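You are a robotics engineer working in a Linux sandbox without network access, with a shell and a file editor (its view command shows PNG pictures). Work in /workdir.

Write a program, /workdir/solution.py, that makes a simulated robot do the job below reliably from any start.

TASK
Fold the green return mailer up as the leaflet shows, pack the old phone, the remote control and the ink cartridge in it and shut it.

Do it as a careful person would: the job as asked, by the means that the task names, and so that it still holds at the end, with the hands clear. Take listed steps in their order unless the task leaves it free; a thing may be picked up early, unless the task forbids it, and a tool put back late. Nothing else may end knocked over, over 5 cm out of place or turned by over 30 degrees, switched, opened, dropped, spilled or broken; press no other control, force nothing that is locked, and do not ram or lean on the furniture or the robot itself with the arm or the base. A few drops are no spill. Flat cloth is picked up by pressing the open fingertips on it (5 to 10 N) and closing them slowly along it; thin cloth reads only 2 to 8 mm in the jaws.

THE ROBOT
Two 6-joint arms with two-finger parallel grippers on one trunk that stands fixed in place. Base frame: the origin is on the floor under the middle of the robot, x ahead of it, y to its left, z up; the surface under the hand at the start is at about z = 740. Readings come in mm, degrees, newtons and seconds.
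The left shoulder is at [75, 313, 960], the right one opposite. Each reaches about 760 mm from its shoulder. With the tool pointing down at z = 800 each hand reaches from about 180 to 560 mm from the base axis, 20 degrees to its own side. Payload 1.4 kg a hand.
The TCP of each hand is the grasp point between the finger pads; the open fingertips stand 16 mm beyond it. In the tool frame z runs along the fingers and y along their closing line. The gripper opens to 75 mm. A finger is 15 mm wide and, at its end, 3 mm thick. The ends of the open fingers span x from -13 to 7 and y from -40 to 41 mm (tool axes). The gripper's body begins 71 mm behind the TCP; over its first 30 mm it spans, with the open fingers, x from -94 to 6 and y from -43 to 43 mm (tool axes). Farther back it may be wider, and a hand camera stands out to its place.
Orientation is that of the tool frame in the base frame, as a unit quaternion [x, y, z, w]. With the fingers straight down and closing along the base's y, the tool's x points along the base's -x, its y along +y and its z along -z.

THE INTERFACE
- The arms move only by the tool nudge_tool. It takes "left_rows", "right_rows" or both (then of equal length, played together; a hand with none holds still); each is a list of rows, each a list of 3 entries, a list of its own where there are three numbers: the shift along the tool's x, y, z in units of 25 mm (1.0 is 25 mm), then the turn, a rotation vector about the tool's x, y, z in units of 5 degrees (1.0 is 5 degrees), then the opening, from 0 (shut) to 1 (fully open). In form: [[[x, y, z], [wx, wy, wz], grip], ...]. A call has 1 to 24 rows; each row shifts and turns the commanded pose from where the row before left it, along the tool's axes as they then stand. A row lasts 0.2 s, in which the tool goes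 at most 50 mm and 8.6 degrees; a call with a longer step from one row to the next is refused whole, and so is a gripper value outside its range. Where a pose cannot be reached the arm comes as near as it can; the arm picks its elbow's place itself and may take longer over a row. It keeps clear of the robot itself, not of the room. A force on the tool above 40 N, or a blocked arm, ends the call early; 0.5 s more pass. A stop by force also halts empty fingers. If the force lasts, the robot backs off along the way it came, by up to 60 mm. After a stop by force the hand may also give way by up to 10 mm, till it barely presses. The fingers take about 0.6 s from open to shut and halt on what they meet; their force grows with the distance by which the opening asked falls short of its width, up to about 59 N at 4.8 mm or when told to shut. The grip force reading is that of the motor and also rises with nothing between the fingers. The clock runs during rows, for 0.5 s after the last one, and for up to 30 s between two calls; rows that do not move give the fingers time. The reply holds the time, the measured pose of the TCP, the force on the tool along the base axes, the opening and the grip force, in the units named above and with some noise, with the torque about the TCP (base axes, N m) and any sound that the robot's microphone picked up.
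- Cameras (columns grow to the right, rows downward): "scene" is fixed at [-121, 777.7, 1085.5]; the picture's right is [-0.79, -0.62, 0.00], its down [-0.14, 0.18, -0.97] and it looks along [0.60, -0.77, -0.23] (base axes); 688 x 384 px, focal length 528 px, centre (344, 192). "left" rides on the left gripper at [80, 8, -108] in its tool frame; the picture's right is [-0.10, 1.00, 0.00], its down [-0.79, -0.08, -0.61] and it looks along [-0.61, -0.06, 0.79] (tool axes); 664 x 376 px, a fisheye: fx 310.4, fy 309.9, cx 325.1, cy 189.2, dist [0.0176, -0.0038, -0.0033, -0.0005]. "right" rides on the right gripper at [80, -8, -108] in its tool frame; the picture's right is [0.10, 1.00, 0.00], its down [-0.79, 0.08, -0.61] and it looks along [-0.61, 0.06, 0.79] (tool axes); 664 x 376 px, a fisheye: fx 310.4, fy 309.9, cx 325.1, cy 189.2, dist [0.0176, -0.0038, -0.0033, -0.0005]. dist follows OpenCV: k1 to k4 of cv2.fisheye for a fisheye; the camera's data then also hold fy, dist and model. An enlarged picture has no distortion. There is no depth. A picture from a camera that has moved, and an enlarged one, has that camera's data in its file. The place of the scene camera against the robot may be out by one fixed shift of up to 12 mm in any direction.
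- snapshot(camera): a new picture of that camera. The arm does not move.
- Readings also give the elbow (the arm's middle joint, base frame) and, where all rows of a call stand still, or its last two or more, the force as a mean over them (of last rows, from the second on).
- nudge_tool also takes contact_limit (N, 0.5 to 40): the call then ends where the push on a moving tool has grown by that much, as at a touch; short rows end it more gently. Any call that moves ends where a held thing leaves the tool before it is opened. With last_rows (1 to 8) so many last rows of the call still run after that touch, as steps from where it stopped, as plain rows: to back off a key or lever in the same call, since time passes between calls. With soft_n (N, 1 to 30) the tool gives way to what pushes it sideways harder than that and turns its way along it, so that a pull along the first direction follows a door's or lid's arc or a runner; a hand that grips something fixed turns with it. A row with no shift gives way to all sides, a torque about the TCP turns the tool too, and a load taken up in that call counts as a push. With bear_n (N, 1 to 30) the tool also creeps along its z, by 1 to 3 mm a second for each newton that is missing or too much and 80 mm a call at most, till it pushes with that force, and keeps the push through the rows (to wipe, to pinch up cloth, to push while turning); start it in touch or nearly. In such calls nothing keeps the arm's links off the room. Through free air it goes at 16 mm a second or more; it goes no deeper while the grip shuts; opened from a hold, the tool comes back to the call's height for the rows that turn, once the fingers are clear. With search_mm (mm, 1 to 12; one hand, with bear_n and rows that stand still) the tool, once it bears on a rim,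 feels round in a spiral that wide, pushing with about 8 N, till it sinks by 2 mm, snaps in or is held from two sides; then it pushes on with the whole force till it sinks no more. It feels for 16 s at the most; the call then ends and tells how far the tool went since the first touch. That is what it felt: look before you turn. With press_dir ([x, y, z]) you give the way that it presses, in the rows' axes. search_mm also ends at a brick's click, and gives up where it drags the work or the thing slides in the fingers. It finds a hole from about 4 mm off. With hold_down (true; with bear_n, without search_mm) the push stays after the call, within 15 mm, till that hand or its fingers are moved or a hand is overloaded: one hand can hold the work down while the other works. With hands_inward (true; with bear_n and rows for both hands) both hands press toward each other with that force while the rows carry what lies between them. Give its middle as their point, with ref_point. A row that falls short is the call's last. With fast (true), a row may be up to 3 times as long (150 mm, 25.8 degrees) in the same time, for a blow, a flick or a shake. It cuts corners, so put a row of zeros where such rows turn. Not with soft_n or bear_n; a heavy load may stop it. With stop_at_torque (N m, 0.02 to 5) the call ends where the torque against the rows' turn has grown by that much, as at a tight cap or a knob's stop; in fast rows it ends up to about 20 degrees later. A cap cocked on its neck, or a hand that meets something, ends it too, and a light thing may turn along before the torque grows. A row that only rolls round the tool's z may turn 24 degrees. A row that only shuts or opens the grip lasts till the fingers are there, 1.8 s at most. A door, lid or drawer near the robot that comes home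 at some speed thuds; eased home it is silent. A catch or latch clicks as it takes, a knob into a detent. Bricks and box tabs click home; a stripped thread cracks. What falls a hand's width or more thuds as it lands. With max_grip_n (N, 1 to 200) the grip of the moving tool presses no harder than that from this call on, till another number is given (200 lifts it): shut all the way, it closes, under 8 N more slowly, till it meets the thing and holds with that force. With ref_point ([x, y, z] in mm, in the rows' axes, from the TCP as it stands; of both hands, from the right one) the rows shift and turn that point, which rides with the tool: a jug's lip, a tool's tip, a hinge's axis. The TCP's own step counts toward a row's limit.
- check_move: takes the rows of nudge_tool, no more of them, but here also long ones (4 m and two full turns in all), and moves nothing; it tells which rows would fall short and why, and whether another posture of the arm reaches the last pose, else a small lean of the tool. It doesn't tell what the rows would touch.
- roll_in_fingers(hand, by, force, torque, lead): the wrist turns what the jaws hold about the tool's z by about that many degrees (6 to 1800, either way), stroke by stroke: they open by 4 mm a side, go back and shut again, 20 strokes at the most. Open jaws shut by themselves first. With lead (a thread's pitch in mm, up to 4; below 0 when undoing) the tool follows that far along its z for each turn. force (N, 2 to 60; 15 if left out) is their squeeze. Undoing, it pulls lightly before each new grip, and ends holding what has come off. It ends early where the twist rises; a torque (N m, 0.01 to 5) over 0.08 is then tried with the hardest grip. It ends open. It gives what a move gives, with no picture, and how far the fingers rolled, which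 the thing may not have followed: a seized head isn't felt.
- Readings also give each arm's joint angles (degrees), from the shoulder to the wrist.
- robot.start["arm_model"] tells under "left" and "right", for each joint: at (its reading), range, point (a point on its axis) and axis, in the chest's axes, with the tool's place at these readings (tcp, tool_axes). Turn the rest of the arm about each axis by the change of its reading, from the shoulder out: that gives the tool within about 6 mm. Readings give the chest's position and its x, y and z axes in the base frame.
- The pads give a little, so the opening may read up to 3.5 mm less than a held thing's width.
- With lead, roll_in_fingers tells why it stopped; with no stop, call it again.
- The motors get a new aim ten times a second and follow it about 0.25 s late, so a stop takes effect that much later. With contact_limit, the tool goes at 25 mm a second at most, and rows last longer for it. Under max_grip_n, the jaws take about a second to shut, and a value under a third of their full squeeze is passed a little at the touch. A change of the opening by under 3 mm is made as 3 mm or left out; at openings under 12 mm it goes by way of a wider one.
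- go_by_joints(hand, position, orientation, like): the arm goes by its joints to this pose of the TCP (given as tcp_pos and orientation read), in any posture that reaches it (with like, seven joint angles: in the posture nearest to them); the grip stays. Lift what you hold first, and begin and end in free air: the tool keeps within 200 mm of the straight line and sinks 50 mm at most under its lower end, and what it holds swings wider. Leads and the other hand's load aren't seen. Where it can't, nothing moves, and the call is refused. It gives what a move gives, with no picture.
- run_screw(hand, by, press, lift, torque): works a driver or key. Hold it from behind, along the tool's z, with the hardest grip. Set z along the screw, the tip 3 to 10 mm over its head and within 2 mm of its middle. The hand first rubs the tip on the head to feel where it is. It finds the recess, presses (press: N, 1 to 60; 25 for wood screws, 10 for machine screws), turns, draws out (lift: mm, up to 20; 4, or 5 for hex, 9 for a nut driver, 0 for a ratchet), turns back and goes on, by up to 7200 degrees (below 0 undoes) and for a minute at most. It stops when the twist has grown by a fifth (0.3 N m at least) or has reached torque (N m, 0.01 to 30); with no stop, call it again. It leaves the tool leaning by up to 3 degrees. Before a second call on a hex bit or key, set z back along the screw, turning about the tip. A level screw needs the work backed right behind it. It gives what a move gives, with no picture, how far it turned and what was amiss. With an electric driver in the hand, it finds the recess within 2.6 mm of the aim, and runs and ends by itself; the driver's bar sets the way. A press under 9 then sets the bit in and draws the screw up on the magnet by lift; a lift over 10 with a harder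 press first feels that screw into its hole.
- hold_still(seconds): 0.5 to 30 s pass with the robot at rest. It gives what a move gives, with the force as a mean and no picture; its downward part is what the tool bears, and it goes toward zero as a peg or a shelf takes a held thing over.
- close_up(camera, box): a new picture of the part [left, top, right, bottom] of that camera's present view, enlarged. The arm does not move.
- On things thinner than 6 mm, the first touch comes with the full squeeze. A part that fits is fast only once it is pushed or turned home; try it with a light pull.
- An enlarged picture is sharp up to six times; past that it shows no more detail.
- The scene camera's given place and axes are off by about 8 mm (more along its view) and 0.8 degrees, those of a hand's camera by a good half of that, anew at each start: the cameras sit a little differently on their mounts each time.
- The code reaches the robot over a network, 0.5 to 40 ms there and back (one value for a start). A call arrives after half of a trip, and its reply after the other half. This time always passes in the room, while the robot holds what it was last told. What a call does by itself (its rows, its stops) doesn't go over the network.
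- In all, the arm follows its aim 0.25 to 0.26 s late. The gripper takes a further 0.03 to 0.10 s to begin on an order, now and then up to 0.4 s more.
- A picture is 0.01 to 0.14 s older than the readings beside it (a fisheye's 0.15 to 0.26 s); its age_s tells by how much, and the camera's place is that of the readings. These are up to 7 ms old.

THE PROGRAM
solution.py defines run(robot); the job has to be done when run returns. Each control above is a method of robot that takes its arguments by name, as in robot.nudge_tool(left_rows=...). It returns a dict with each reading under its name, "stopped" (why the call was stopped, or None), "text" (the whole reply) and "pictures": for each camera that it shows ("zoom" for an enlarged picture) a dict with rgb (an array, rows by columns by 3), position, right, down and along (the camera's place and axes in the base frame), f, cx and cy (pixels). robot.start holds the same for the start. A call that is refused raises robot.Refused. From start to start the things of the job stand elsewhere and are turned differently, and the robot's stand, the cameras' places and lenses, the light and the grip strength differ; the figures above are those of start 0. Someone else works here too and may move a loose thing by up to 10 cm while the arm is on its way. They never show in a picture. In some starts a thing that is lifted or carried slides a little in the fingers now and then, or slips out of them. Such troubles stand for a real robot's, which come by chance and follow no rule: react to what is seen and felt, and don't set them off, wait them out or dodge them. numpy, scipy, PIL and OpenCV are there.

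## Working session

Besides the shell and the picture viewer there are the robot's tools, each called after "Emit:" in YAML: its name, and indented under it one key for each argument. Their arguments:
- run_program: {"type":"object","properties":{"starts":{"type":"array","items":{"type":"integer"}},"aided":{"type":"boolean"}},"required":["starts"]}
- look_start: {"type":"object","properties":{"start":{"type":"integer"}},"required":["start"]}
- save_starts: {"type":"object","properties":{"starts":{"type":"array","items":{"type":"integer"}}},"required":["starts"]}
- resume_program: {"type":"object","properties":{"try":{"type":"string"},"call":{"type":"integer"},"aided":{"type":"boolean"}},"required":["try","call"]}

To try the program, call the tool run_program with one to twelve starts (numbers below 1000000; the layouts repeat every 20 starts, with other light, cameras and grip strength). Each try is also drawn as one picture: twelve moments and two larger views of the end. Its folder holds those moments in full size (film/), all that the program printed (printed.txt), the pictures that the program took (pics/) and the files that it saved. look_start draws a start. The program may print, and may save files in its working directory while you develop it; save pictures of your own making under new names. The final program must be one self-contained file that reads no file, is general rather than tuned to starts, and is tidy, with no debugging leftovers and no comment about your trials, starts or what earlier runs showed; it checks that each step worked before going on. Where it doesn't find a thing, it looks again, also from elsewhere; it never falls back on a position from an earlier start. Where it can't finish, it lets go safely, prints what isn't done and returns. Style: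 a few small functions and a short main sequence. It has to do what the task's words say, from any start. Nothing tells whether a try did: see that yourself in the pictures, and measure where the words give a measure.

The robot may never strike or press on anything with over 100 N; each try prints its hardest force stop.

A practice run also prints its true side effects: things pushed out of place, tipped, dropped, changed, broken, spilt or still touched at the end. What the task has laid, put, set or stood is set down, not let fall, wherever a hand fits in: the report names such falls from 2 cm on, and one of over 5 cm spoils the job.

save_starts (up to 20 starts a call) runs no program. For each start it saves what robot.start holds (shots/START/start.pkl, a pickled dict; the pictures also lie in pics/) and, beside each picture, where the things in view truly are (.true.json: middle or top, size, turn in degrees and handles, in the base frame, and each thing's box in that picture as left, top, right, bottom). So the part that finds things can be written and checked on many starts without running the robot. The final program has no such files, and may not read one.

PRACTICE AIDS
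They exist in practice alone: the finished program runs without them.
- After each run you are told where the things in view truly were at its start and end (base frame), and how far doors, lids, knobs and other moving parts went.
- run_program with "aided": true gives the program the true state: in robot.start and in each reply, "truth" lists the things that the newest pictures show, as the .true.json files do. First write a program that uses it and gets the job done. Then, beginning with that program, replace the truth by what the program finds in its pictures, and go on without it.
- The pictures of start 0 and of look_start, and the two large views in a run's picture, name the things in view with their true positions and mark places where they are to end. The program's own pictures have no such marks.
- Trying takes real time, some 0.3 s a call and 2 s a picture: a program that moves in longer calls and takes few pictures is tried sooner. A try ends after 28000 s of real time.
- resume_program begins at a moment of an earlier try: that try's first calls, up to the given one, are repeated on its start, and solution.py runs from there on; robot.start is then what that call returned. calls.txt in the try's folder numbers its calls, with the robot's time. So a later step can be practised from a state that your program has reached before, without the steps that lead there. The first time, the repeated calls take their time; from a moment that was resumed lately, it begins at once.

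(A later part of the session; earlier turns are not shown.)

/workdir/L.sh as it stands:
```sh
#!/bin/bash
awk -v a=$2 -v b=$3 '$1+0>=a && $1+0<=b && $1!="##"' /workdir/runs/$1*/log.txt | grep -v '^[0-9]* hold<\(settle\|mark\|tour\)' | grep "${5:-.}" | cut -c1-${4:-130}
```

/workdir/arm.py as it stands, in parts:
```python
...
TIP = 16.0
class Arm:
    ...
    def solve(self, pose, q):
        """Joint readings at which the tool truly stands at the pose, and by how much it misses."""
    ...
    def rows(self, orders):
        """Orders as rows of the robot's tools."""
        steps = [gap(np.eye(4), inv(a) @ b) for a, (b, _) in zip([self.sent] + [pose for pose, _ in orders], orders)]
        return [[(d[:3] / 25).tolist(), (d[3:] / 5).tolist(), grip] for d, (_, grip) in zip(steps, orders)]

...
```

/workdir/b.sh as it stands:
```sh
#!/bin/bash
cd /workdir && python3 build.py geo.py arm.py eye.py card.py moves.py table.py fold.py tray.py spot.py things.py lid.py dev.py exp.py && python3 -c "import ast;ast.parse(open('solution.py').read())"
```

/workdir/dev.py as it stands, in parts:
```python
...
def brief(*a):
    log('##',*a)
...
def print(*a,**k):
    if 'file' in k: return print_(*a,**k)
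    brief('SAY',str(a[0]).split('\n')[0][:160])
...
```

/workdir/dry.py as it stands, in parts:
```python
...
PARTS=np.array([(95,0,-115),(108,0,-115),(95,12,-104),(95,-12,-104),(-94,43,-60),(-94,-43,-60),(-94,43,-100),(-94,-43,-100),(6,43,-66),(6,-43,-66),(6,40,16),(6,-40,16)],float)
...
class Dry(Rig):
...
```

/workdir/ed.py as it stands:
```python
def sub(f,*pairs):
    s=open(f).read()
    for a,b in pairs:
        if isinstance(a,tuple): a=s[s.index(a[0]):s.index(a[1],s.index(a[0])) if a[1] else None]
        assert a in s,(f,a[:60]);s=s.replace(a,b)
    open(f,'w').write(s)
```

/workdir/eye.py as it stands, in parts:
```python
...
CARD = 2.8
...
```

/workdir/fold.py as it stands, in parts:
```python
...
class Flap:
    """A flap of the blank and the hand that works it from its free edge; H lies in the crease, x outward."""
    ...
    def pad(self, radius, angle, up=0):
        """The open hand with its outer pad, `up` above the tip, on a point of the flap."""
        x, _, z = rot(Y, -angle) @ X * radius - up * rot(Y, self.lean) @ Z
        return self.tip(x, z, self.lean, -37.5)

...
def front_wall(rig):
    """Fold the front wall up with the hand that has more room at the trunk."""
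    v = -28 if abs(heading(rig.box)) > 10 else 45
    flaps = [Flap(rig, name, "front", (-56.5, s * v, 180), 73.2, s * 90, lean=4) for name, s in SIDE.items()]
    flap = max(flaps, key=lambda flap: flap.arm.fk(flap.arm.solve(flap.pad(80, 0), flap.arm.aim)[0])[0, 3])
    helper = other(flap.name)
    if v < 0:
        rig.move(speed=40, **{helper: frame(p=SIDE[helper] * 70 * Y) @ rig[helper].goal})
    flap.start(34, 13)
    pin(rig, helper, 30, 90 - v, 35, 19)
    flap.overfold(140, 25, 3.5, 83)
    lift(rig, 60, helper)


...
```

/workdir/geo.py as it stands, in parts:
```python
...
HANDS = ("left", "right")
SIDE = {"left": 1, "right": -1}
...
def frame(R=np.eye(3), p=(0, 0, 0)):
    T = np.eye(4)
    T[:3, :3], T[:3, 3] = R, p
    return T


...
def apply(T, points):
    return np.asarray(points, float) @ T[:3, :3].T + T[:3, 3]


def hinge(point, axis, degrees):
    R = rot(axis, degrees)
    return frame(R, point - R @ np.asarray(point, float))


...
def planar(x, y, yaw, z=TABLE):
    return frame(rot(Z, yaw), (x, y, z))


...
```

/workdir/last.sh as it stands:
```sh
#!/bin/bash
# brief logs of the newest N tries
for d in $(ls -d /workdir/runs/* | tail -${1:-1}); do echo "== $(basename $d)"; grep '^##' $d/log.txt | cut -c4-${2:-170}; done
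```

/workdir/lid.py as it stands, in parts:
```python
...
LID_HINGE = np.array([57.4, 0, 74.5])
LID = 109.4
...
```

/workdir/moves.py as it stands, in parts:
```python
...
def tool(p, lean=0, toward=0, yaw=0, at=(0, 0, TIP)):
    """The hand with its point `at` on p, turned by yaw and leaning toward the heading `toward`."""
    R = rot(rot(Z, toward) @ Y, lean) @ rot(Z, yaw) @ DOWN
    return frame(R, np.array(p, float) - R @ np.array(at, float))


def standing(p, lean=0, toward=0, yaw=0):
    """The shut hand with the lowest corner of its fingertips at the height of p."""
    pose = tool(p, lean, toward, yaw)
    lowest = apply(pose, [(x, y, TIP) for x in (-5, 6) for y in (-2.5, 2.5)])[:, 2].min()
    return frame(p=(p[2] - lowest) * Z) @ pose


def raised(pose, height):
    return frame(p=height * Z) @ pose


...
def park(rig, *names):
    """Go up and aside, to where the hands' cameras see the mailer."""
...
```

```bash
cd /workdir && ./last.sh 10 400 | grep -a "^==\|END\|FAILED\|SAY\|Error\|^!" | sed "s/[':,{}]//g" | cut -c1-190
```

```text
== 087_start122
END lfe 90 ro 90 rt 88 ri 91 lo 90 rbe 90 F 89 rfe 90 lt 90 li 90 B 91 rw 94 lbe 90 Lid 91 lw 90 Tuck 88
== 087_start124
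SAY folding the left back ear the flap did not come up
SAY rolling the right side the tabs did not click
END F 89 rfe 90 ro 90 lfe 90 rt 90 ri 89 lo 90 B 91 rbe 90 lt 89 lbe 90 li 90 lw 92 Lid 91 rw 94 Tuck 88
== 087_start125
END ro 90 rt 89 rfe 90 ri 90 rbe 90 F 89 B 91 rw 92 Lid 91 lfe 90 lo 90 li 91 lt 88 lbe 90 lw 92 Tuck 88
== 087_start127
SAY rolling the left side the tabs did not click
END ro 90 rt 89 ri 91 rbe 90 rfe 90 B 91 F 89 rw 90 li 92 Lid 91 lt 87 lo 90 lbe 90 lfe 90 lw 91 Tuck 88
== 087_start131
! squeeze<latch [stopped in row 1 (right hand) the force on the tool passed its limit at 40 N (the reading]
SAY rolling the right side a move was cut short stopped in row 1 (right hand) the force on the tool passed its limit at 40 N (the readings are from after the sto
END ro 90 rt 90 rfe 90 ri 90 rbe 90 F 89 B 91 rw 91 Lid 91 lfe 90 lo 90 li 92 lt 88 lbe 90 lw 93 Tuck 88
== 087_start132
SAY folding the front wall a move was cut short [(left 4 5 6 7 8 9 row 4 the arm would meet the other arm; short by 5.0 mm and 1.0 degrees; another p
SAY folding the front wall a move was cut short [(left 5 6 7 8 row 5 the arm would meet the other arm; short by 26.0 mm and 6.0 degrees; another postur
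SAY folding the front wall a move was cut short [(left 5 6 7 8 9 10 11 row 5 the arm would meet the other arm; short by 11.0 mm and 3.0 degrees; ano
SAY folding the front wall a move was cut short [(left 5 6 7 8 row 5 the arm would meet the other arm; short by 17.0 mm and 4.0 degrees; another postur
FAILED folding the front wall [(crease_flaps 1118) (attempt 795) (check 24)]
== 087_start133
! squeeze<prise [left hand out of reach approached as far as the arm can row 3 (row 3 the arm would meet]
SAY folding the front wall a move was cut short ["row 3 (row 3 the arm would meet the robots body; short by 3.0 mm and 0.0 degrees)"]
! squeeze<prise [stopped in row 1 (left hand) the force on the tool passed its limit at 40 N (the readings]
SAY folding the front wall a move was cut short stopped in row 1 (left hand) the force on the tool passed its limit at 40 N (the readings are from after the stop
SAY packing the ink cartridge the ink cartridge is not where it was seen
SAY packing the ink cartridge the ink cartridge is not where it was seen
SAY packing the ink cartridge the ink cartridge is not where it was seen
SAY packing the ink cartridge the ink cartridge is not where it was seen
SAY packing the ink cartridge the ink cartridge is not where it was seen
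! tow<fetch [stopped in row 5 (left hand) the force on the tool passed its limit at 40 N (the readings]
SAY packing the ink cartridge a move was cut short stopped in row 5 (left hand) the force on the tool passed its limit at 40 N (the readings are from after the s
SAY packing the ink cartridge the ink cartridge is not where it was seen
SAY packing the ink cartridge the ink cartridge is not where it was seen
SAY packing the ink cartridge the ink cartridge is not where it was seen
SAY packing the ink cartridge the ink cartridge is not where it was seen
FAILED packing the ink cartridge [(pack 1494)]
== 087_start134
END F 89 ro 90 lfe 90 rfe 90 rt 88 B 91 rbe 90 ri 92 lo 90 lt 88 li 91 rw 91 lbe 90 Lid 91 lw 90 Tuck 88
== 087_start136
SAY creasing the right wing a move was cut short [(right 2 row 2 the arm would meet the other arm; short by 4.0 mm and 1.0 degrees; no clear posture reach
! crease_wing<close [right hand out of reach approached as far as the arm can row 3 (row 3 the arm would mee]
SAY creasing the right wing a move was cut short [row 3 (row 3 the arm would meet the other arm; short by 4.0 mm and 0.0 degrees)]
! let_go<back_off [right hand out of reach approached as far as the arm can row 3 (row 3 the arm would mee]
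! let_go<back_off [right hand out of reach approached as far as the arm can row 3 (row 3 the arm would mee]
! crease_wing<close [right hand out of reach approached as far as the arm can row 4 (row 4 the arm would mee]
SAY creasing the right wing a move was cut short [row 4 (row 4 the arm would meet the other arm; short by 4.0 mm and 0.0 degrees)]
! let_go<back_off [right hand out of reach approached as far as the arm can row 4 (row 4 the arm would mee]
! let_go<back_off [right hand out of reach approached as far as the arm can row 4 (row 4 the arm would mee]
! crease_wing<close [right hand out of reach approached as far as the arm can row 4 (row 4 the arm would mee]
SAY creasing the right wing a move was cut short [row 4 (row 4 the arm would meet the other arm; short by 3.0 mm and 0.0 degrees)]
! let_go<back_off [right hand out of reach approached as far as the arm can row 4 (row 4 the arm would mee]
! let_go<back_off [right hand out of reach approached as far as the arm can row 4 (row 4 the arm would mee]
FAILED creasing the right wing [(close 1627) (attempt 795) (check 24)]
== 087_start139
END ro 90 rt 88 rbe 90 ri 91 rfe 90 B 91 rw 92 lfe 90 F 89 lo 90 lt 89 li 91 lbe 90 lw 92 Lid 91 Tuck 88
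```

```bash
cd /workdir && grep -a "crease_wing" runs/087_start136/log.txt | grep -av "hold<" | sed -n '18,40p' | cut -c1-150; grep -a "^## SAY" runs/087_start136/log.txt | head -1; echo; grep -av "hold<\|settle" runs/087_start132/log.txt | sed -n '/survey n14/,$p' | head -24 | cut -c1-150
```

```text
1126 park<crease_wing L[-38 84 164] o[-1 0 -1] w17.1 
1130 park<crease_wing L[-36 248 218] o[4 -2 -2] w75.0 ri=92
1131 let_go<crease_wing L[-42 250 218] o[-1 0 -2] w75.0 R[59 -71 208] o[0 -1 0] w2.1 
1132 let_go<crease_wing L[-42 250 218] o[-1 0 -2] w75.0 R[59 -71 208] o[0 -1 0] w20.1 
1134 let_go<crease_wing R[62 -114 232] o[3 -1 -2] w20.1 
1146 pinch<crease_wing L[56 70 208] o[-1 0 -1] w37.8 
1149 approach<crease_wing R[25 -178 157] o[-10 -2 -7] w41.1 
1150 settle<crease_wing L[58 69 208] o[1 -1 -1] w2.1 R[35 -176 163] o[-1 1 -2] w41.1 
1151 settle<crease_wing R[35 -176 164] o[-1 0 -2] w41.1 
1152 crease_wing<close R[53 -133 134] o[-4 2 -2] w41.1 
1154 crease_wing<close R[40 -133 135] o[5 -4 -1] w11.1 box=[367 -91 742 -4 0] phon=[383 -101 751 266 0] cart=[380 -93 767 86 0] rw=14
1156 squeeze<crease_wing R[36 -130 135] o[1 0 -1] w2.1 box=[373 -93 741 -3 0] phon=[387 -102 751 266 0] cont=[386 -97 783 84 0] cart=[384 -94 767 86 0
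1160 crease_wing<close R[23 -57 137] o[5 3 1] w2.1 box=[377 -92 742 -3 0] phon=[390 -101 751 267 0] cont=[389 -96 783 85 0] cart=[387 -93 767 87 0] rw
1161 crease_wing<close R[20 -57 134] o[-4 -6 -2] w17.1 rw=117
1162 reached<crease_wing L[62 69 208] o[4 -1 -1] w2.1 R[20 -57 134] o[-4 -6 -2] w17.1 
1163 crease_wing<close R[27 -50 134] o[-2 -5 -2] w17.1 rw=126
1164 reached<crease_wing L[62 69 208] o[4 -1 -1] w2.1 R[27 -50 134] o[-2 -4 -2] w17.1 
1165 crease_wing<close R[34 -45 134] o[-3 -5 -2] w17.1 rw=138
1166 reached<crease_wing L[62 69 208] o[4 -1 -1] w2.1 R[35 -44 134] o[-3 -5 -2] w17.1 
1166 crease_wing<close R[35 -44 134] o[0 0 0] w17.1 
1210 pinch<crease_wing L[56 69 206] o[-2 -1 -3] w38.1 
1214 approach<crease_wing R[-32 -120 167] o[-1 0 2] w40.8 
1215 settle<crease_wing L[58 68 207] o[1 -2 -2] w2.1 R[-31 -121 168] o[0 0 3] w40.8 
## SAY creasing the right wing: a move was cut short: [('right', '2', 'row 2: the arm would meet the other arm; short by 4.0 mm and 1.0 degrees; no clear posture reach
```

```bash
cd /workdir && cat spot.py; grep -a "^## things" runs/087_start133/log.txt | tail -42 | tr '\n' ';' | sed 's/## things//g' | cut -c1-1200; grep -a "tow<\|hover<" runs/087_start133/log.txt | tail -22 | cut -c1-120
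```

```text
from tray import *
# ------------------------------------------------------- finding the things

THICK = 16.0
WOOD, BLACK = (130, 110, 80), (35, 35, 35)
LOOKS = {  # each top as rectangles: from and to along it, from and to across it, colour
    "old phone": [(-51, 51, -22, 22, BLACK), (-48, -6, -18, 18, (105, 105, 100)), (9, 42, -17, 17, (95, 105, 85)),
                  (-2, 5, -17, -6, (130, 35, 30)), (-2, 5, -4, 4, (140, 140, 140)), (-2, 5, 6, 17, (40, 100, 50))],
    "remote control": [(-55, 55, -19, 19, (100, 98, 97)), (12, 35, -7, 7, (45, 45, 45)), (16, 31, -11, 11, (45, 45, 45)),
                       *[(u, u + 7, v, v + 7, (40, 40, 40)) for u in (-42, -30, -18, -6) for v in (-14, -4, 7)],
                       (20, 27, -3, 4, (135, 135, 135)), (44, 53, 4, 13, (140, 35, 30))],
    "ink cartridge": [(-36, 36, -24, 24, (180, 172, 162)), (-27, -12, -14, 14, (125, 120, 115)), (36, 41, -2, 18, BLACK),
                      (-3, 9, -16, 16, (115, 110, 105)), (14, 33, -21, 21, (30, 120, 145))]}


def tones(rgb):
    """Brightness and two tints, as logarithms, so that the light only shifts them."""
    return np.log(np.float32(rgb) + 6) @ np.float32([[0.33, 1, 0], [0.33, -1, -1.5], [0.33, 0, 1.5]])


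def portrait(thing, places, sides=(0, 0)):
    """The tones at places on and round a thing whose sides show by that much, and which places count."""
    canvas, (*_, length, _, width, body) = np.full((160, 160, 3), WOOD, np.float32), LOOKS[thing][0]
    for shift in np.linspace(0, sides, 12).round().astype(int):
        cv2.rectangle(canvas, 80 + shift[::-1] - (width, length), 79 + shift[::-1] + (width, length), np.multiply(body, 0.7), -1)
    for u0, u1, v0, v1, colour in LOOKS[thing]:
        canvas[80 + u0:80 + u1, 80 + v0:80 + v1] = colour
    counts = np.all(np.abs(places) <= np.add(LOOKS[thing][0][1:4:2], 8), axis=-1)
    return sample(cv2.GaussianBlur(tones(canvas), (0, 0), 2.5), places[..., ::-1] + 79.5), np.float32(counts)


def grid(length, width, step):
    return np.moveaxis(np.mgrid[-length:length + 1:step, -width:width + 1:step], 0, 2).astype(float)


def view(picture, pose, places, reach=15):
    """The tones that a picture shows at places in a pose's plane, less their mean, and whether it shows them."""
    if "tones" not in picture:
        picture["tones"] = tones(cv2.GaussianBlur(picture["rgb"], (0, 0), 1))
    points = apply(picture["into"] @ pose, places @ np.eye(2, 3))
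    pixels = project(picture, points)
    seen = sample(picture["clear"], pixels) * (points[..., 2] > 0)
    return centred(sample(picture["tones"], pixels), seen, reach), seen


def centred(patch, seen, reach=15):
    """A patch less its mean nearby, which takes out shadows and sheen."""
    mean = cv2.blur(patch * seen[..., None], (reach, reach)) / (cv2.blur(seen, (reach, reach))[..., None] + 1e-3)
    return (patch - mean) * seen[..., None]


def likeness(picture, thing, start):
    """How much the picture looks like the thing at the best pose near the given x, y and heading, and that pose."""
    places = grid(*np.add(LOOKS[thing][0][1:4:2], 7), 2)
    eye = inv(picture["into"] @ planar(*start))[:3, 3]
    model = portrait(thing, places, THICK * eye[:2] / eye[2])[0]

    def score(x):
        patch, seen = view(picture, planar(*x, TABLE + THICK), places)
        a, b = cv2.GaussianBlur(patch, (0, 0), 1), centred(model, seen)
        return 2 * np.sum(a * b) / (np.sum(a * a + b * b) + 1) * min(1, seen.mean() + 0.2)

    x = climb(score, start, (3, 1))
    return score(x), x


def sightings(picture, thing, edge):
    """The places in a picture that look most like the thing, each with its likeness."""
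    top, seen = view(picture, planar(0, 0, 0, TABLE + THICK), CELLS, 41)
    fit = ((cv2.blur(seen, (11, 11)) > 0.85) & (CELLS[..., 1] < edge))[15:-15, 15:-15]
    best = []
    for angle in range(0, 360, 20):
        model, counts = portrait(thing, grid(15 * CELL, 15 * CELL, CELL) @ rot(Z, angle)[:2, :2])
        match = np.nan_to_num(cv2.matchTemplate(top, model, cv2.TM_CCOEFF_NORMED, mask=counts), posinf=0) * fit
        i, j = np.unravel_index(match.argmax(), match.shape)
        best.append((match[i, j], *CELLS[i + 15, j + 15], angle))
    return [likeness(picture, thing, start[1:]) for start in sorted(best)[-4:]]


def find(rig, pictures, thing, near=None):
    """The pose of a thing if the pictures show it; a pose where it is expected is tried too."""
    tried = [sighting for picture in pictures for sighting in sightings(picture, thing, rig.edge)]
    if near is not None:
        tried.append(likeness(pictures[0], thing, (*near[:2, 3], heading(near))))
    score, x = max(tried, key=lambda sighting: sighting[0])
    return planar(*x) if score > 0.6 else None
 2 cart 0.79 [759 265] e13,4,-0; 1 cont 0.82 [619 177] e4,1,-0; 1 cont 0.78 [315 235] e7,2,-0; 2 cart 0.29 ; 2 cart 0.77 [759 265] e13,4,-1; 1 cart 0.86 [744 265] e-2,4,-2; 1 cart 0.26 ; 2 cart 0.29 ; 2 cart 0.78 [759 265] e13,4,-1; 1 cart 0.86 [744 264] e-2,3,-2; 1 cart 0.29 ; 2 cart 0.29 ; 2 cart 0.78 [759 265] e13,4,-1; 1 cart 0.87 [744 265] e-2,4,-2; 1 cart 0.27 ; 2 cart 0.29 ; 2 cart 0.77 [759 265] e13,4,-1; 1 cart 0.86 [745 264] e-1,3,-2; 1 cart 0.20 ; 2 cart 0.28 ; 2 cart 0.79 [758 265] e12,4,-1; 1 cart 0.86 [745 264] e-1,3,-3; 1 cart 0.12 ; 2 cart 0.29 ; 2 cart 0.77 [759 265] e13,4,-1; 1 cart 0.86 [744 265] e-2,4,-2; 2 cart 0.29 ; 2 cart 0.77 [762 265] e16,4,-0; 1 cart 0.86 [744 265] e-2,4,-2; 1 cart 0.26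 ; 2 cart 0.30 ; 2 cart 0.78 [759 265] e12,4,-1; 1 cart 0.86 [744 265] e-3,4,-1; 1 cart 0.22 ; 2 cart 0.29 ; 2 cart 0.77 [758 265] e11,4,-1; 1 cart 0.86 [744 265] e-3,4,-2; 1 cart 0.22 ; 2 cart 0.30 ; 2 cart 0.78 [760 265] e13,4,-0; 1 cart 0.87 [745 265] e-2,4,-2; 1 cart 0.20 ;
1306 tow<fetch L[347 253 4] o[0 0 0] w0.0 
## ! tow<fetch ['stopped in row 5 (left hand): the force on the tool passed its limit at 40 N (the readings']
1336 hover<tow L[373 257 81] o[-3 1 -10] w74.7 R[-63 -247 218] o[0 1 -2] w74.4 
1338 tow<fetch L[386 256 64] o[-2 2 -7] w40.3 
1356 tow<fetch L[-59 251 10] o[-21 3 -6] w0.0 
1356 tow<fetch L[-60 251 10] o[-22 3 -6] w0.0 R[-63 -247 219] o[0 0 -1] w74.4 
1360 hover<pick L[-70 248 72] o[-3 -1 -1] w75.1 R[-62 -247 219] o[0 0 -1] w74.4 
1390 hover<tow L[368 256 83] o[-4 2 -8] w75.1 R[-65 -247 218] o[-1 0 -2] w74.4 
1393 tow<fetch L[384 255 65] o[-3 2 -6] w45.1 
1409 tow<fetch L[-58 251 10] o[-19 4 -6] w0.0 
1410 tow<fetch L[-59 252 10] o[-20 4 -6] w0.0 R[-64 -247 219] o[0 0 -1] w74.4 
1414 hover<pick L[-71 249 72] o[-3 0 -1] w75.1 R[-64 -247 219] o[0 0 -1] w74.4 
1443 hover<tow L[368 255 82] o[-3 1 -9] w75.1 R[-64 -247 219] o[0 0 -1] w74.4 
1446 tow<fetch L[385 253 66] o[-2 1 -5] w39.2 
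1462 tow<fetch L[-58 252 10] o[-19 4 -6] w0.0 
1462 tow<fetch L[-59 252 10] o[-20 4 -5] w0.0 R[-64 -247 219] o[0 0 -1] w74.4 
1466 hover<pick L[-71 249 72] o[-3 0 -1] w75.1 R[-64 -247 219] o[0 0 -1] w74.4 
1495 hover<tow L[370 255 82] o[-3 1 -9] w75.1 R[-65 -247 218] o[-1 0 -2] w74.4 
1498 tow<fetch L[386 253 67] o[-2 0 -4] w27.4 
1514 tow<fetch L[-59 252 11] o[-20 5 -5] w0.0 
1515 tow<fetch L[-59 251 11] o[-20 4 -5] w0.0 R[-64 -247 219] o[0 0 -1] w74.4 
1519 hover<pick L[-73 249 72] o[-5 0 -1] w75.1 R[-64 -247 219] o[0 0 -1] w74.4 
```

```bash
cd /workdir && ./L.sh 087_start133 1336 1357 150; ./L.sh 087_start139 900 1200 150 "tow" | tail -9; grep -a "cart=" runs/087_start133/log.txt | tail -3 | cut -c1-150; echo; grep -av "hold<\|settle" runs/087_start132/log.txt | sed -n '/survey n1[0-9] .33/,$p' | head -24 | cut -c1-150
```

```text
1336 hover<tow L[373 257 81] o[-3 1 -10] w74.7 R[-63 -247 218] o[0 1 -2] w74.4 
1338 tow<fetch L[386 256 64] o[-2 2 -7] w40.3 
1340 set_down<tow L[384 256 19] o[-4 2 -7] w0.0 
1340 settle<set_down L[387 255 22] o[-1 2 -5] w0.0 R[-63 -247 218] o[0 0 -2] w74.4 
1341 settle<set_down L[387 254 22] o[-1 1 -5] w0.0 
1343 settle<set_down L[388 253 28] o[0 -1 1] w0.0 
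1344 set_down<tow L[387 253 19] o[-1 -1 -1] w0.0 
1345 set_down<tow L[387 252 18] o[-1 -1 -3] w0.0 
1346 set_down<tow L[388 252 17] o[0 -2 -3] w0.0 
1356 tow<fetch L[-59 251 10] o[-21 3 -6] w0.0 
1356 tow<fetch L[-60 251 10] o[-22 3 -6] w0.0 R[-63 -247 219] o[0 0 -1] w74.4 
994 hover<tow L[309 313 80] o[-5 1 -10] w75.0 R[-46 -252 218] o[0 -1 -2] w74.5 
997 tow<fetch L[337 313 68] o[2 2 -2] w33.5 
998 set_down<tow L[332 311 22] o[-4 0 -4] w0.0 
1002 set_down<tow L[336 311 20] o[0 0 0] w0.0 
1004 set_down<tow L[336 310 18] o[0 0 -1] w0.0 
1005 set_down<tow L[336 310 18] o[0 0 -2] w0.0 
1014 tow<fetch L[-66 245 18] o[-7 1 2] w0.0 cart=[317 243 748 257 0]
1015 tow<fetch L[-67 245 18] o[-8 1 2] w0.0 R[-46 -252 219] o[0 0 -1] w74.5 
1016 lift<tow L[-56 243 73] o[2 0 -2] w0.0 
1 lay_out L[-60 134 195] o[0 0 0] w75.1 R[-61 -112 219] o[0 -2 0] w75.1 box=[357 -55 741 18 0] phon=[597 -285 748 -72 0] cont=[613 179 748 192 0] cart

## survey n15 [333 -14 -23] off [0.5 4.  1.1] max 4.6 rms 1.30 tips 2.1
193 mark<survey L[-111 223 217] o[0 0 -1] w75.0 R[85 -234 221] o[0 0 1] w75.0 
194 front_wall<crease_flaps L[-139 289 217] o[-1 1 -1] w75.0 
196 approach<prise R[-100 30 68] o[-2 -3 -3] w75.0 
198 prise<start R[-100 31 6] o[-1 -3 -1] w75.0 
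206 prise<start R[-99 35 4] o[0 1 4] w74.8 
207 prise<start R[-99 34 3] o[-1 0 2] w74.8 f[1 1 20] 
209 squeeze<prise R[-100 35 2] o[-2 1 2] w64.2 f[1 2 20] box=[330 -17 742 -24 0]
210 prise<start R[-100 35 2] o[-3 1 2] w64.2 f[0 0 19] 
216 squeeze<prise R[-100 35 2] o[-3 1 2] w64.0 f[-2 -1 18] 
218 prise<start R[-100 35 6] o[-3 1 2] w64.0 f[-6 -4 17] F=4
221 prise<start R[-92 35 24] o[0 1 5] w63.9 f[-6 -5 19] F=33
222 prise<start R[-92 36 28] o[0 1 6] w50.6 F=11
224 prise<start L[-138 289 218] o[0 1 0] w75.0 R[-92 36 28] o[0 1 6] w74.6 
226 prise<start R[-104 33 39] o[-5 -1 -4] w74.6 
226 approach<press L[-138 289 218] o[0 0 0] w75.0 
## SAY folding the front wall: a move was cut short: [('left', '4, 5, 6, 7, 8, 9', 'row 4: the arm would meet the other arm; short by 5.0 mm and 1.0 d
227 let_go<back_off L[-138 289 218] o[0 0 0] w0.0 R[-100 32 39] o[-2 -2 -3] w74.6 
228 let_go<back_off L[-138 289 218] o[0 0 0] w75.0 R[-100 32 39] o[-2 -2 -3] w74.6 
229 let_go<back_off L[-138 289 218] o[0 0 0] w75.0 
230 park<let_go L[-138 289 218] o[0 0 0] w75.0 
231 park<let_go L[-110 224 219] o[0 -1 -1] w75.0 
232 let_go<back_off L[-108 225 219] o[2 0 -1] w75.0 R[-100 32 39] o[0 0 0] w74.6 
234 let_go<back_off L[-108 225 219] o[2 0 -1] w75.0 R[-100 32 39] o[0 0 0] w74.6 
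```

```bash
cd /workdir && cat > t16.py <<'E'
from dry import *
r=Dry(planar(360,0,0));arm=r['left']
for p in ((744,268),(720,293),(760,290),(700,120)):
    top=np.array([*p,756.]);out=np.degrees(np.arctan2(*(top[:2]-arm.points[0,:2])[::-1]));print(p,end=' ')
    for lean in range(35,61,5):
        T=standing(top,lean,out+180,out);q,m=arm.solve(T,arm.aim);q2,m2=arm.solve(raised(T,70),arm.aim)
        print(lean,'(%.0f %.0f m%.0f low%.0f)'%(q[2],q2[2],m,apply(T,PARTS)[:4,2].min()-740),end=' ')
    print()
E
python3 t16.py; grep -ah "^1 lay_out" runs/08[467]*/log.txt | grep -ao "cart=.[0-9 -]*\|cont=.[0-9 -]*\|phon=.[0-9 -]*" | awk '{gsub(/.*\[/,"",$1); s=($2>0)?300:-300; printf "%d(%d,%d) ", sqrt(($1-60)^2+($2-s)^2),$1,$2; print ""}' | sort -rn | uniq | head -8 | tr '\n' ' '
```

```text
(744, 268) 35 (18 6 m32 low63) 40 (23 12 m16 low51) 45 (23 18 m0 low37) 50 (45 41 m0 low22) 55 (57 55 m0 low8) 60 (65 65 m0 low-7) 
(720, 293) 35 (21 10 m13 low63) 40 (32 14 m0 low51) 45 (50 45 m0 low37) 50 (62 59 m0 low22) 55 (70 69 m0 low8) 60 (76 76 m0 low-7) 
(760, 290) 35 (4 4 m62 low63) 40 (19 9 m29 low51) 45 (28 18 m12 low37) 50 (29 14 m0 low22) 55 (46 44 m0 low8) 60 (56 56 m0 low-7) 
(700, 120) 35 (21 12 m17 low63) 40 (24 19 m0 low51) 45 (47 41 m0 low37) 50 (59 56 m0 low22) 55 (68 66 m0 low8) 60 (74 74 m0 low-7) 
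```

```bash
cd /workdir && cat > exp.py <<'E'
def probe(rig,L,R):
    n=max(len(L),len(R));rows={}
    for h,P in (('left',L),('right',R)):
        P=P+[P[-1]]*(n-len(P));rows[h+'_rows']=rig[h].rows([(p,0.2) for p in P])
    t=rig.robot.check_move(**rows)['text']
    m=re.findall(r"(left|right) hand would fall short: row ([\d, ]+) \((.*?);",t)
    return ' '.join('%s%s:%s'%(h[0],k.split(',')[0],w.split()[-2]) for h,k,w in m) or 'ok'
def trial(rig):
    park(rig,*HANDS);S={h:rig[h].sent for h in HANDS}
    for y in (-92,-40):
      for name in ('right','left'):
        s=SIDE[name];B=planar(377,y,0)
        crease, grasp = np.array([57.4, s * 87, 136]), tool((57.4, s * 135, 136), 58, s * 90, -s * 90)
        finger = np.sign(grasp[0, 1]) * Y
        def at(angle, width=17,top=124):
            turned = hinge(crease, s * Z, min(angle, top)) @ grasp
            tip = apply(hinge(crease, s * Z, angle) @ grasp, TIP * Z)
            return B @ frame(p=tip - apply(turned, TIP * Z + finger * (width - CARD) / 2)) @ turned
        for v,lean,up,flip,top in ((70,66,25,1,124),(70,45,25,1,124),(70,58,25,1,124),(70,66,45,1,124),(70,58,25,-1,124),(70,30,25,-1,124),(70,66,25,1,116),(70,58,25,1,116)):
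            H=B @ tool(LID_HINGE + (0, -s * v, LID + up), lean, -s * 90, flip*s * 90)
            W=[S[name],at(28),at(76),at(124,top=top),at(140,top=top),at(158,top=top)];W+=[frame(p=(5*k,-s*5*k,0))@W[-1] for k in range(1,11)]
            r=probe(rig,*(([H],W) if name=='right' else (W,[H])))
            brief(y,name,v,lean,up,flip,top,r)
    B=planar(333,-14,-23);rig.box=B
    f=Flap(rig,'right','front',(-56.5,28,180),73.2,-90,lean=4)
    W=[raised(f.pad(80,0),70),raised(f.pad(80,0),40),f.pad(73,30,27),f.pad(73,70,27),f.pad(61,90),f.pad(61,115),f.pad(61,134),f.pad(61,145)]
    for u,v,lean,yaw in ((30,118,35,0),(30,118,50,0),(45,135,35,0),(45,150,35,0),(30,150,50,0),(30,118,35,90),(45,135,45,60),(50,90,45,90)):
        H=B@standing((u,v,CARD),lean,90,yaw)
        brief(u,v,lean,yaw,probe(rig,[frame(p=70*Y)@S['left']]*2+[raised(H,40),H],W[:2]+[W[1]]*2+W[2:]))
E
./b.sh
```

```text
(no output)
```

Emit:
run_program:
  starts: [136]
  aided: true

```text
start 136: the program ran to its end; ended at 6 s after 45 calls; force stops 0; side effects: none; picture: runs/088_start136/film.png
truly, at the start (base frame, mm): green return mailer middle [374.0, -157.0, 741.0], turned -74.0 degrees; old phone middle [514.0, -398.0, 748.0], turned 128.0 degrees; green return mailer inside top [378.0, -155.0, 743.0], turned -74.0 degrees; remote control middle [582.0, 76.0, 748.0], turned 66.0 degrees; ink cartridge middle [478.0, 102.0, 748.0], turned -3.0 degrees; green return mailer front wall middle [285.0, -181.0, 741.0], turned to -0.0 degrees (shut 90.0, open 0.0); bottle cap middle [578.0, 497.0, 734.0], turned -4.0 degrees; bottle cap middle [578.0, 372.0, 734.0], turned -94.0 degrees; green return mailer left front ear middle [254.0, -65.0, 741.0], turned to -0.0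 degrees (shut 90.0, open 0.0); green return mailer right front ear middle [318.0, -297.0, 741.0], turned to -0.0 degrees (shut 90.0, open 0.0); green return mailer left outer wall middle [338.0, -27.0, 741.0], turned to -0.0 degrees (shut 90.0, open 0.0); green return mailer right outer wall middle [411.0, -287.0, 741.0], turned to -0.0 degrees (shut 90.0, open 0.0); microfibre cloth middle [704.0, 489.0, 951.0], its own corners [[538.0, 659.0, 951.0], [536.0, 335.0, 952.0], [859.0, 327.0, 951.0], [861.0, 650.0, 953.0]], 100% lying open; green return mailer back wall middle [464.0, -132.0, 741.0], turned to -0.0 degrees (shut 90.0, open 0.0); green return mailer left wall top middle [328.0, 12.0, 741.0], turned to 0.0 degrees (shut 90.0, open 0.0); green return mailer right wall top middle [421.0, -325.0, 741.0], turned to 0.0 degrees (shut 90.0, open 0.0)
truly, at the end (base frame, mm): green return mailer middle [374.0, -157.0, 741.0], turned -74.0 degrees; old phone middle [514.0, -398.0, 748.0], turned 128.0 degrees; green return mailer inside top [378.0, -155.0, 743.0], turned -74.0 degrees; remote control middle [582.0, 76.0, 748.0], turned 66.0 degrees; ink cartridge middle [478.0, 102.0, 748.0], turned -3.0 degrees; green return mailer right front ear middle [318.0, -297.0, 741.0], turned to -0.0 degrees (shut 90.0, open 0.0); green return mailer front wall middle [285.0, -181.0, 741.0], turned to -0.0 degrees (shut 90.0, open 0.0); green return mailer right outer wall middle [411.0, -287.0, 741.0], turned to -0.0 degrees (shut 90.0, open 0.0); green return mailer right wall top middle [421.0, -325.0, 741.0], turned to 0.0 degrees (shut 90.0, open 0.0); green return mailer right inner wall middle [432.0, -363.0, 741.0], turned to 0.0 degrees (shut 90.0, open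 0.0); green return mailer right back ear middle [495.0, -248.0, 741.0], turned to 0.0 degrees (shut 90.0, open 0.0); green return mailer back wall middle [464.0, -132.0, 741.0], turned to -0.0 degrees (shut 90.0, open 0.0); green return mailer left front ear middle [254.0, -65.0, 741.0], turned to -0.0 degrees (shut 90.0, open 0.0); green return mailer left inner wall middle [317.0, 50.0, 741.0], turned to 0.0 degrees (shut 90.0, open 0.0); green return mailer left outer wall middle [338.0, -27.0, 741.0], turned to -0.0 degrees (shut 90.0, open 0.0); green return mailer left wall top middle [328.0, 12.0, 741.0], turned to 0.0 degrees (shut 90.0, open 0.0)
truly, parts that move: green return mailer front wall turns from 90 (shut) to 0 (open) degrees: -0 at the start, -0 to -0 on the way, -0 at the end; green return mailer left front ear turns from 90 (shut) to 0 (open) degrees: -0 at the start, -0 to -0 on the way, -0 at the end; green return mailer right front ear turns from 90 (shut) to 0 (open) degrees: -0 at the start, -0 to -0 on the way, -0 at the end; green return mailer left outer wall turns from 90 (shut) to 0 (open) degrees: -0 at the start, -0 to -0 on the way, -0 at the end; green return mailer right outer wall turns from 90 (shut) to 0 (open) degrees: -0 at the start, -0 to -0 on the way, -0 at the end; green return mailer back wall turns from 90 (shut) to 0 (open) degrees: -0 at the start, -0 to -0 on the way, -0 at the end; green return mailer left wall top turns from 90 (shut) to 0 (open) degrees: 0 at the start, 0 to 0 on the way, 0 at the end; green return mailer right wall top turns from 90 (shut) to 0 (open) degrees: 0 at the start, 0 to 0 on the way, 0 at the end
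```

```bash
cd /workdir && ./last.sh 1 | tr '\n' '|'
```

```text
== 088_start136|-92 right 70 66 25 1 124 r6:other|-92 right 70 45 25 1 124 r5:other|-92 right 70 58 25 1 124 r5:other|-92 right 70 66 45 1 124 r6:other|-92 right 70 58 25 -1 124 l1:the|-92 right 70 30 25 -1 124 l1:the r6:other|-92 right 70 66 25 1 116 r8:other|-92 right 70 58 25 1 116 r7:other|-92 left 70 66 25 1 124 l6:other|-92 left 70 45 25 1 124 l6:other|-92 left 70 58 25 1 124 l6:other|-92 left 70 66 45 1 124 l6:other|-92 left 70 58 25 -1 124 l7:other r1:the|-92 left 70 30 25 -1 124 l6:other|-92 left 70 66 25 1 116 l8:other|-92 left 70 58 25 1 116 l7:other|-40 right 70 66 25 1 124 r6:other|-40 right 70 45 25 1 124 r5:other|-40 right 70 58 25 1 124 r5:other|-40 right 70 66 45 1 124 r6:other|-40 right 70 58 25 -1 124 r10:other|-40 right 70 30 25 -1 124 r6:other|-40 right 70 66 25 1 116 r8:other|-40 right 70 58 25 1 116 r7:other|-40 left 70 66 25 1 124 l6:other|-40 left 70 45 25 1 124 l6:other|-40 left 70 58 25 1 124 l6:other|-40 left 70 66 45 1 124 l6:other|-40 left 70 58 25 -1 124 l8:other r1:the|-40 left 70 30 25 -1 124 l6:other|-40 left 70 66 25 1 116 l8:other|-40 left 70 58 25 1 116 l7:other|30 118 35 0 ok|30 118 50 0 ok|45 135 35 0 ok|45 150 35 0 ok|30 150 50 0 ok|30 118 35 90 ok|45 135 45 60 ok|50 90 45 90 ok|END {'F': 0, 'lfe': 0, 'rfe': 0, 'lo': 0, 'ro': 0, 'B': 0, 'lt': 0, 'rt': 0, 'ri': 0, 'rbe': 0, 'li': 0}|
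```

```bash
cd /workdir && python3 - <<'E'
from ed import sub
sub('fold.py',("**{helper: frame(p=SIDE[helper] * 70 * Y) @ rig[helper].goal})","**{helper: rig.box @ tool((-10, SIDE[helper] * 270, 170), 35, SIDE[helper] * 90)})"))
sub('exp.py',(("        for v,lean,up,flip,top in","            H=B"),"""        for v,lean,up,flip,top,wl,wz in ((70,62,25,1,116,58,136),(70,62,25,1,110,58,136),(78,62,25,1,116,58,136),(70,62,25,1,116,64,136),(70,62,25,1,116,52,136),(70,62,25,1,116,58,126),(70,62,45,1,116,58,136),(70,62,8,1,116,58,136)):
            grasp=tool((57.4, s * 135, wz), wl, s * 90, -s * 90)
"""),("brief(y,name,v,lean,up,flip,top,r)","brief(name[0],v,up,top,wl,wz,r)"),("for y in (-92,-40):","for y in (-92,):"),
(("    B=planar(333,-14,-23);rig.box=B",None),""))
E
./b.sh
```

```text
(no output)
```

Emit:
run_program:
  starts: [136]

```text
start 136: the program ran to its end; ended at 6 s after 21 calls; force stops 0; side effects: none; picture: runs/089_start136/film.png
truly, at the start (base frame, mm): green return mailer middle [374.0, -157.0, 741.0], turned -74.0 degrees; old phone middle [514.0, -398.0, 748.0], turned 128.0 degrees; green return mailer inside top [378.0, -155.0, 743.0], turned -74.0 degrees; remote control middle [582.0, 76.0, 748.0], turned 66.0 degrees; ink cartridge middle [478.0, 102.0, 748.0], turned -3.0 degrees; green return mailer front wall middle [285.0, -181.0, 741.0], turned to -0.0 degrees (shut 90.0, open 0.0); bottle cap middle [578.0, 497.0, 734.0], turned -4.0 degrees; bottle cap middle [578.0, 372.0, 734.0], turned -94.0 degrees; green return mailer left front ear middle [254.0, -65.0, 741.0], turned to -0.0 degrees (shut 90.0, open 0.0); green return mailer right front ear middle [318.0, -297.0, 741.0], turned to -0.0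 degrees (shut 90.0, open 0.0); green return mailer left outer wall middle [338.0, -27.0, 741.0], turned to -0.0 degrees (shut 90.0, open 0.0); green return mailer right outer wall middle [411.0, -287.0, 741.0], turned to -0.0 degrees (shut 90.0, open 0.0); microfibre cloth middle [704.0, 489.0, 951.0], its own corners [[538.0, 659.0, 951.0], [536.0, 335.0, 952.0], [859.0, 327.0, 951.0], [861.0, 650.0, 953.0]], 100% lying open; green return mailer back wall middle [464.0, -132.0, 741.0], turned to -0.0 degrees (shut 90.0, open 0.0); green return mailer left wall top middle [328.0, 12.0, 741.0], turned to 0.0 degrees (shut 90.0, open 0.0); green return mailer right wall top middle [421.0, -325.0, 741.0], turned to 0.0 degrees (shut 90.0, open 0.0)
truly, at the end (base frame, mm): green return mailer middle [374.0, -157.0, 741.0], turned -74.0 degrees; old phone middle [514.0, -398.0, 748.0], turned 128.0 degrees; green return mailer inside top [378.0, -155.0, 743.0], turned -74.0 degrees; remote control middle [582.0, 76.0, 748.0], turned 66.0 degrees; ink cartridge middle [478.0, 102.0, 748.0], turned -3.0 degrees; green return mailer right front ear middle [318.0, -297.0, 741.0], turned to -0.0 degrees (shut 90.0, open 0.0); green return mailer front wall middle [285.0, -181.0, 741.0], turned to -0.0 degrees (shut 90.0, open 0.0); green return mailer right outer wall middle [411.0, -287.0, 741.0], turned to -0.0 degrees (shut 90.0, open 0.0); green return mailer right wall top middle [421.0, -325.0, 741.0], turned to 0.0 degrees (shut 90.0, open 0.0); green return mailer right inner wall middle [432.0, -363.0, 741.0], turned to 0.0 degrees (shut 90.0, open 0.0); green return mailer right back ear middle [495.0, -248.0, 741.0], turned to 0.0 degrees (shut 90.0, open 0.0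); green return mailer back wall middle [464.0, -132.0, 741.0], turned to -0.0 degrees (shut 90.0, open 0.0); green return mailer left inner wall middle [317.0, 50.0, 741.0], turned to 0.0 degrees (shut 90.0, open 0.0); green return mailer left front ear middle [254.0, -65.0, 741.0], turned to -0.0 degrees (shut 90.0, open 0.0); green return mailer left outer wall middle [338.0, -27.0, 741.0], turned to -0.0 degrees (shut 90.0, open 0.0); green return mailer left wall top middle [328.0, 12.0, 741.0], turned to 0.0 degrees (shut 90.0, open 0.0)
truly, parts that move: green return mailer front wall turns from 90 (shut) to 0 (open) degrees: -0 at the start, -0 to -0 on the way, -0 at the end; green return mailer left front ear turns from 90 (shut) to 0 (open) degrees: -0 at the start, -0 to -0 on the way, -0 at the end; green return mailer right front ear turns from 90 (shut) to 0 (open) degrees: -0 at the start, -0 to -0 on the way, -0 at the end; green return mailer left outer wall turns from 90 (shut) to 0 (open) degrees: -0 at the start, -0 to -0 on the way, -0 at the end; green return mailer right outer wall turns from 90 (shut) to 0 (open) degrees: -0 at the start, -0 to -0 on the way, -0 at the end; green return mailer back wall turns from 90 (shut) to 0 (open) degrees: -0 at the start, -0 to -0 on the way, -0 at the end; green return mailer left wall top turns from 90 (shut) to 0 (open) degrees: 0 at the start, 0 to 0 on the way, 0 at the end; green return mailer right wall top turns from 90 (shut) to 0 (open) degrees: 0 at the start, 0 to 0 on the way, 0 at the end
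```

```bash
cd /workdir && ./last.sh 1 | tr '\n' '|'
```

```text
== 089_start136|r 70 25 116 58 136 r7:other|r 70 25 110 58 136 r9:other|r 78 25 116 58 136 r8:other|r 70 25 116 64 136 r9:other|r 70 25 116 52 136 r6:other|r 70 25 116 58 126 r7:other|r 70 45 116 58 136 r8:other|r 70 8 116 58 136 r7:other|l 70 25 116 58 136 l7:other|l 70 25 110 58 136 l9:other|l 78 25 116 58 136 l8:other|l 70 25 116 64 136 l10:other|l 70 25 116 52 136 l7:other|l 70 25 116 58 126 l8:other|l 70 45 116 58 136 l8:other|l 70 8 116 58 136 l7:other|END {}|
```

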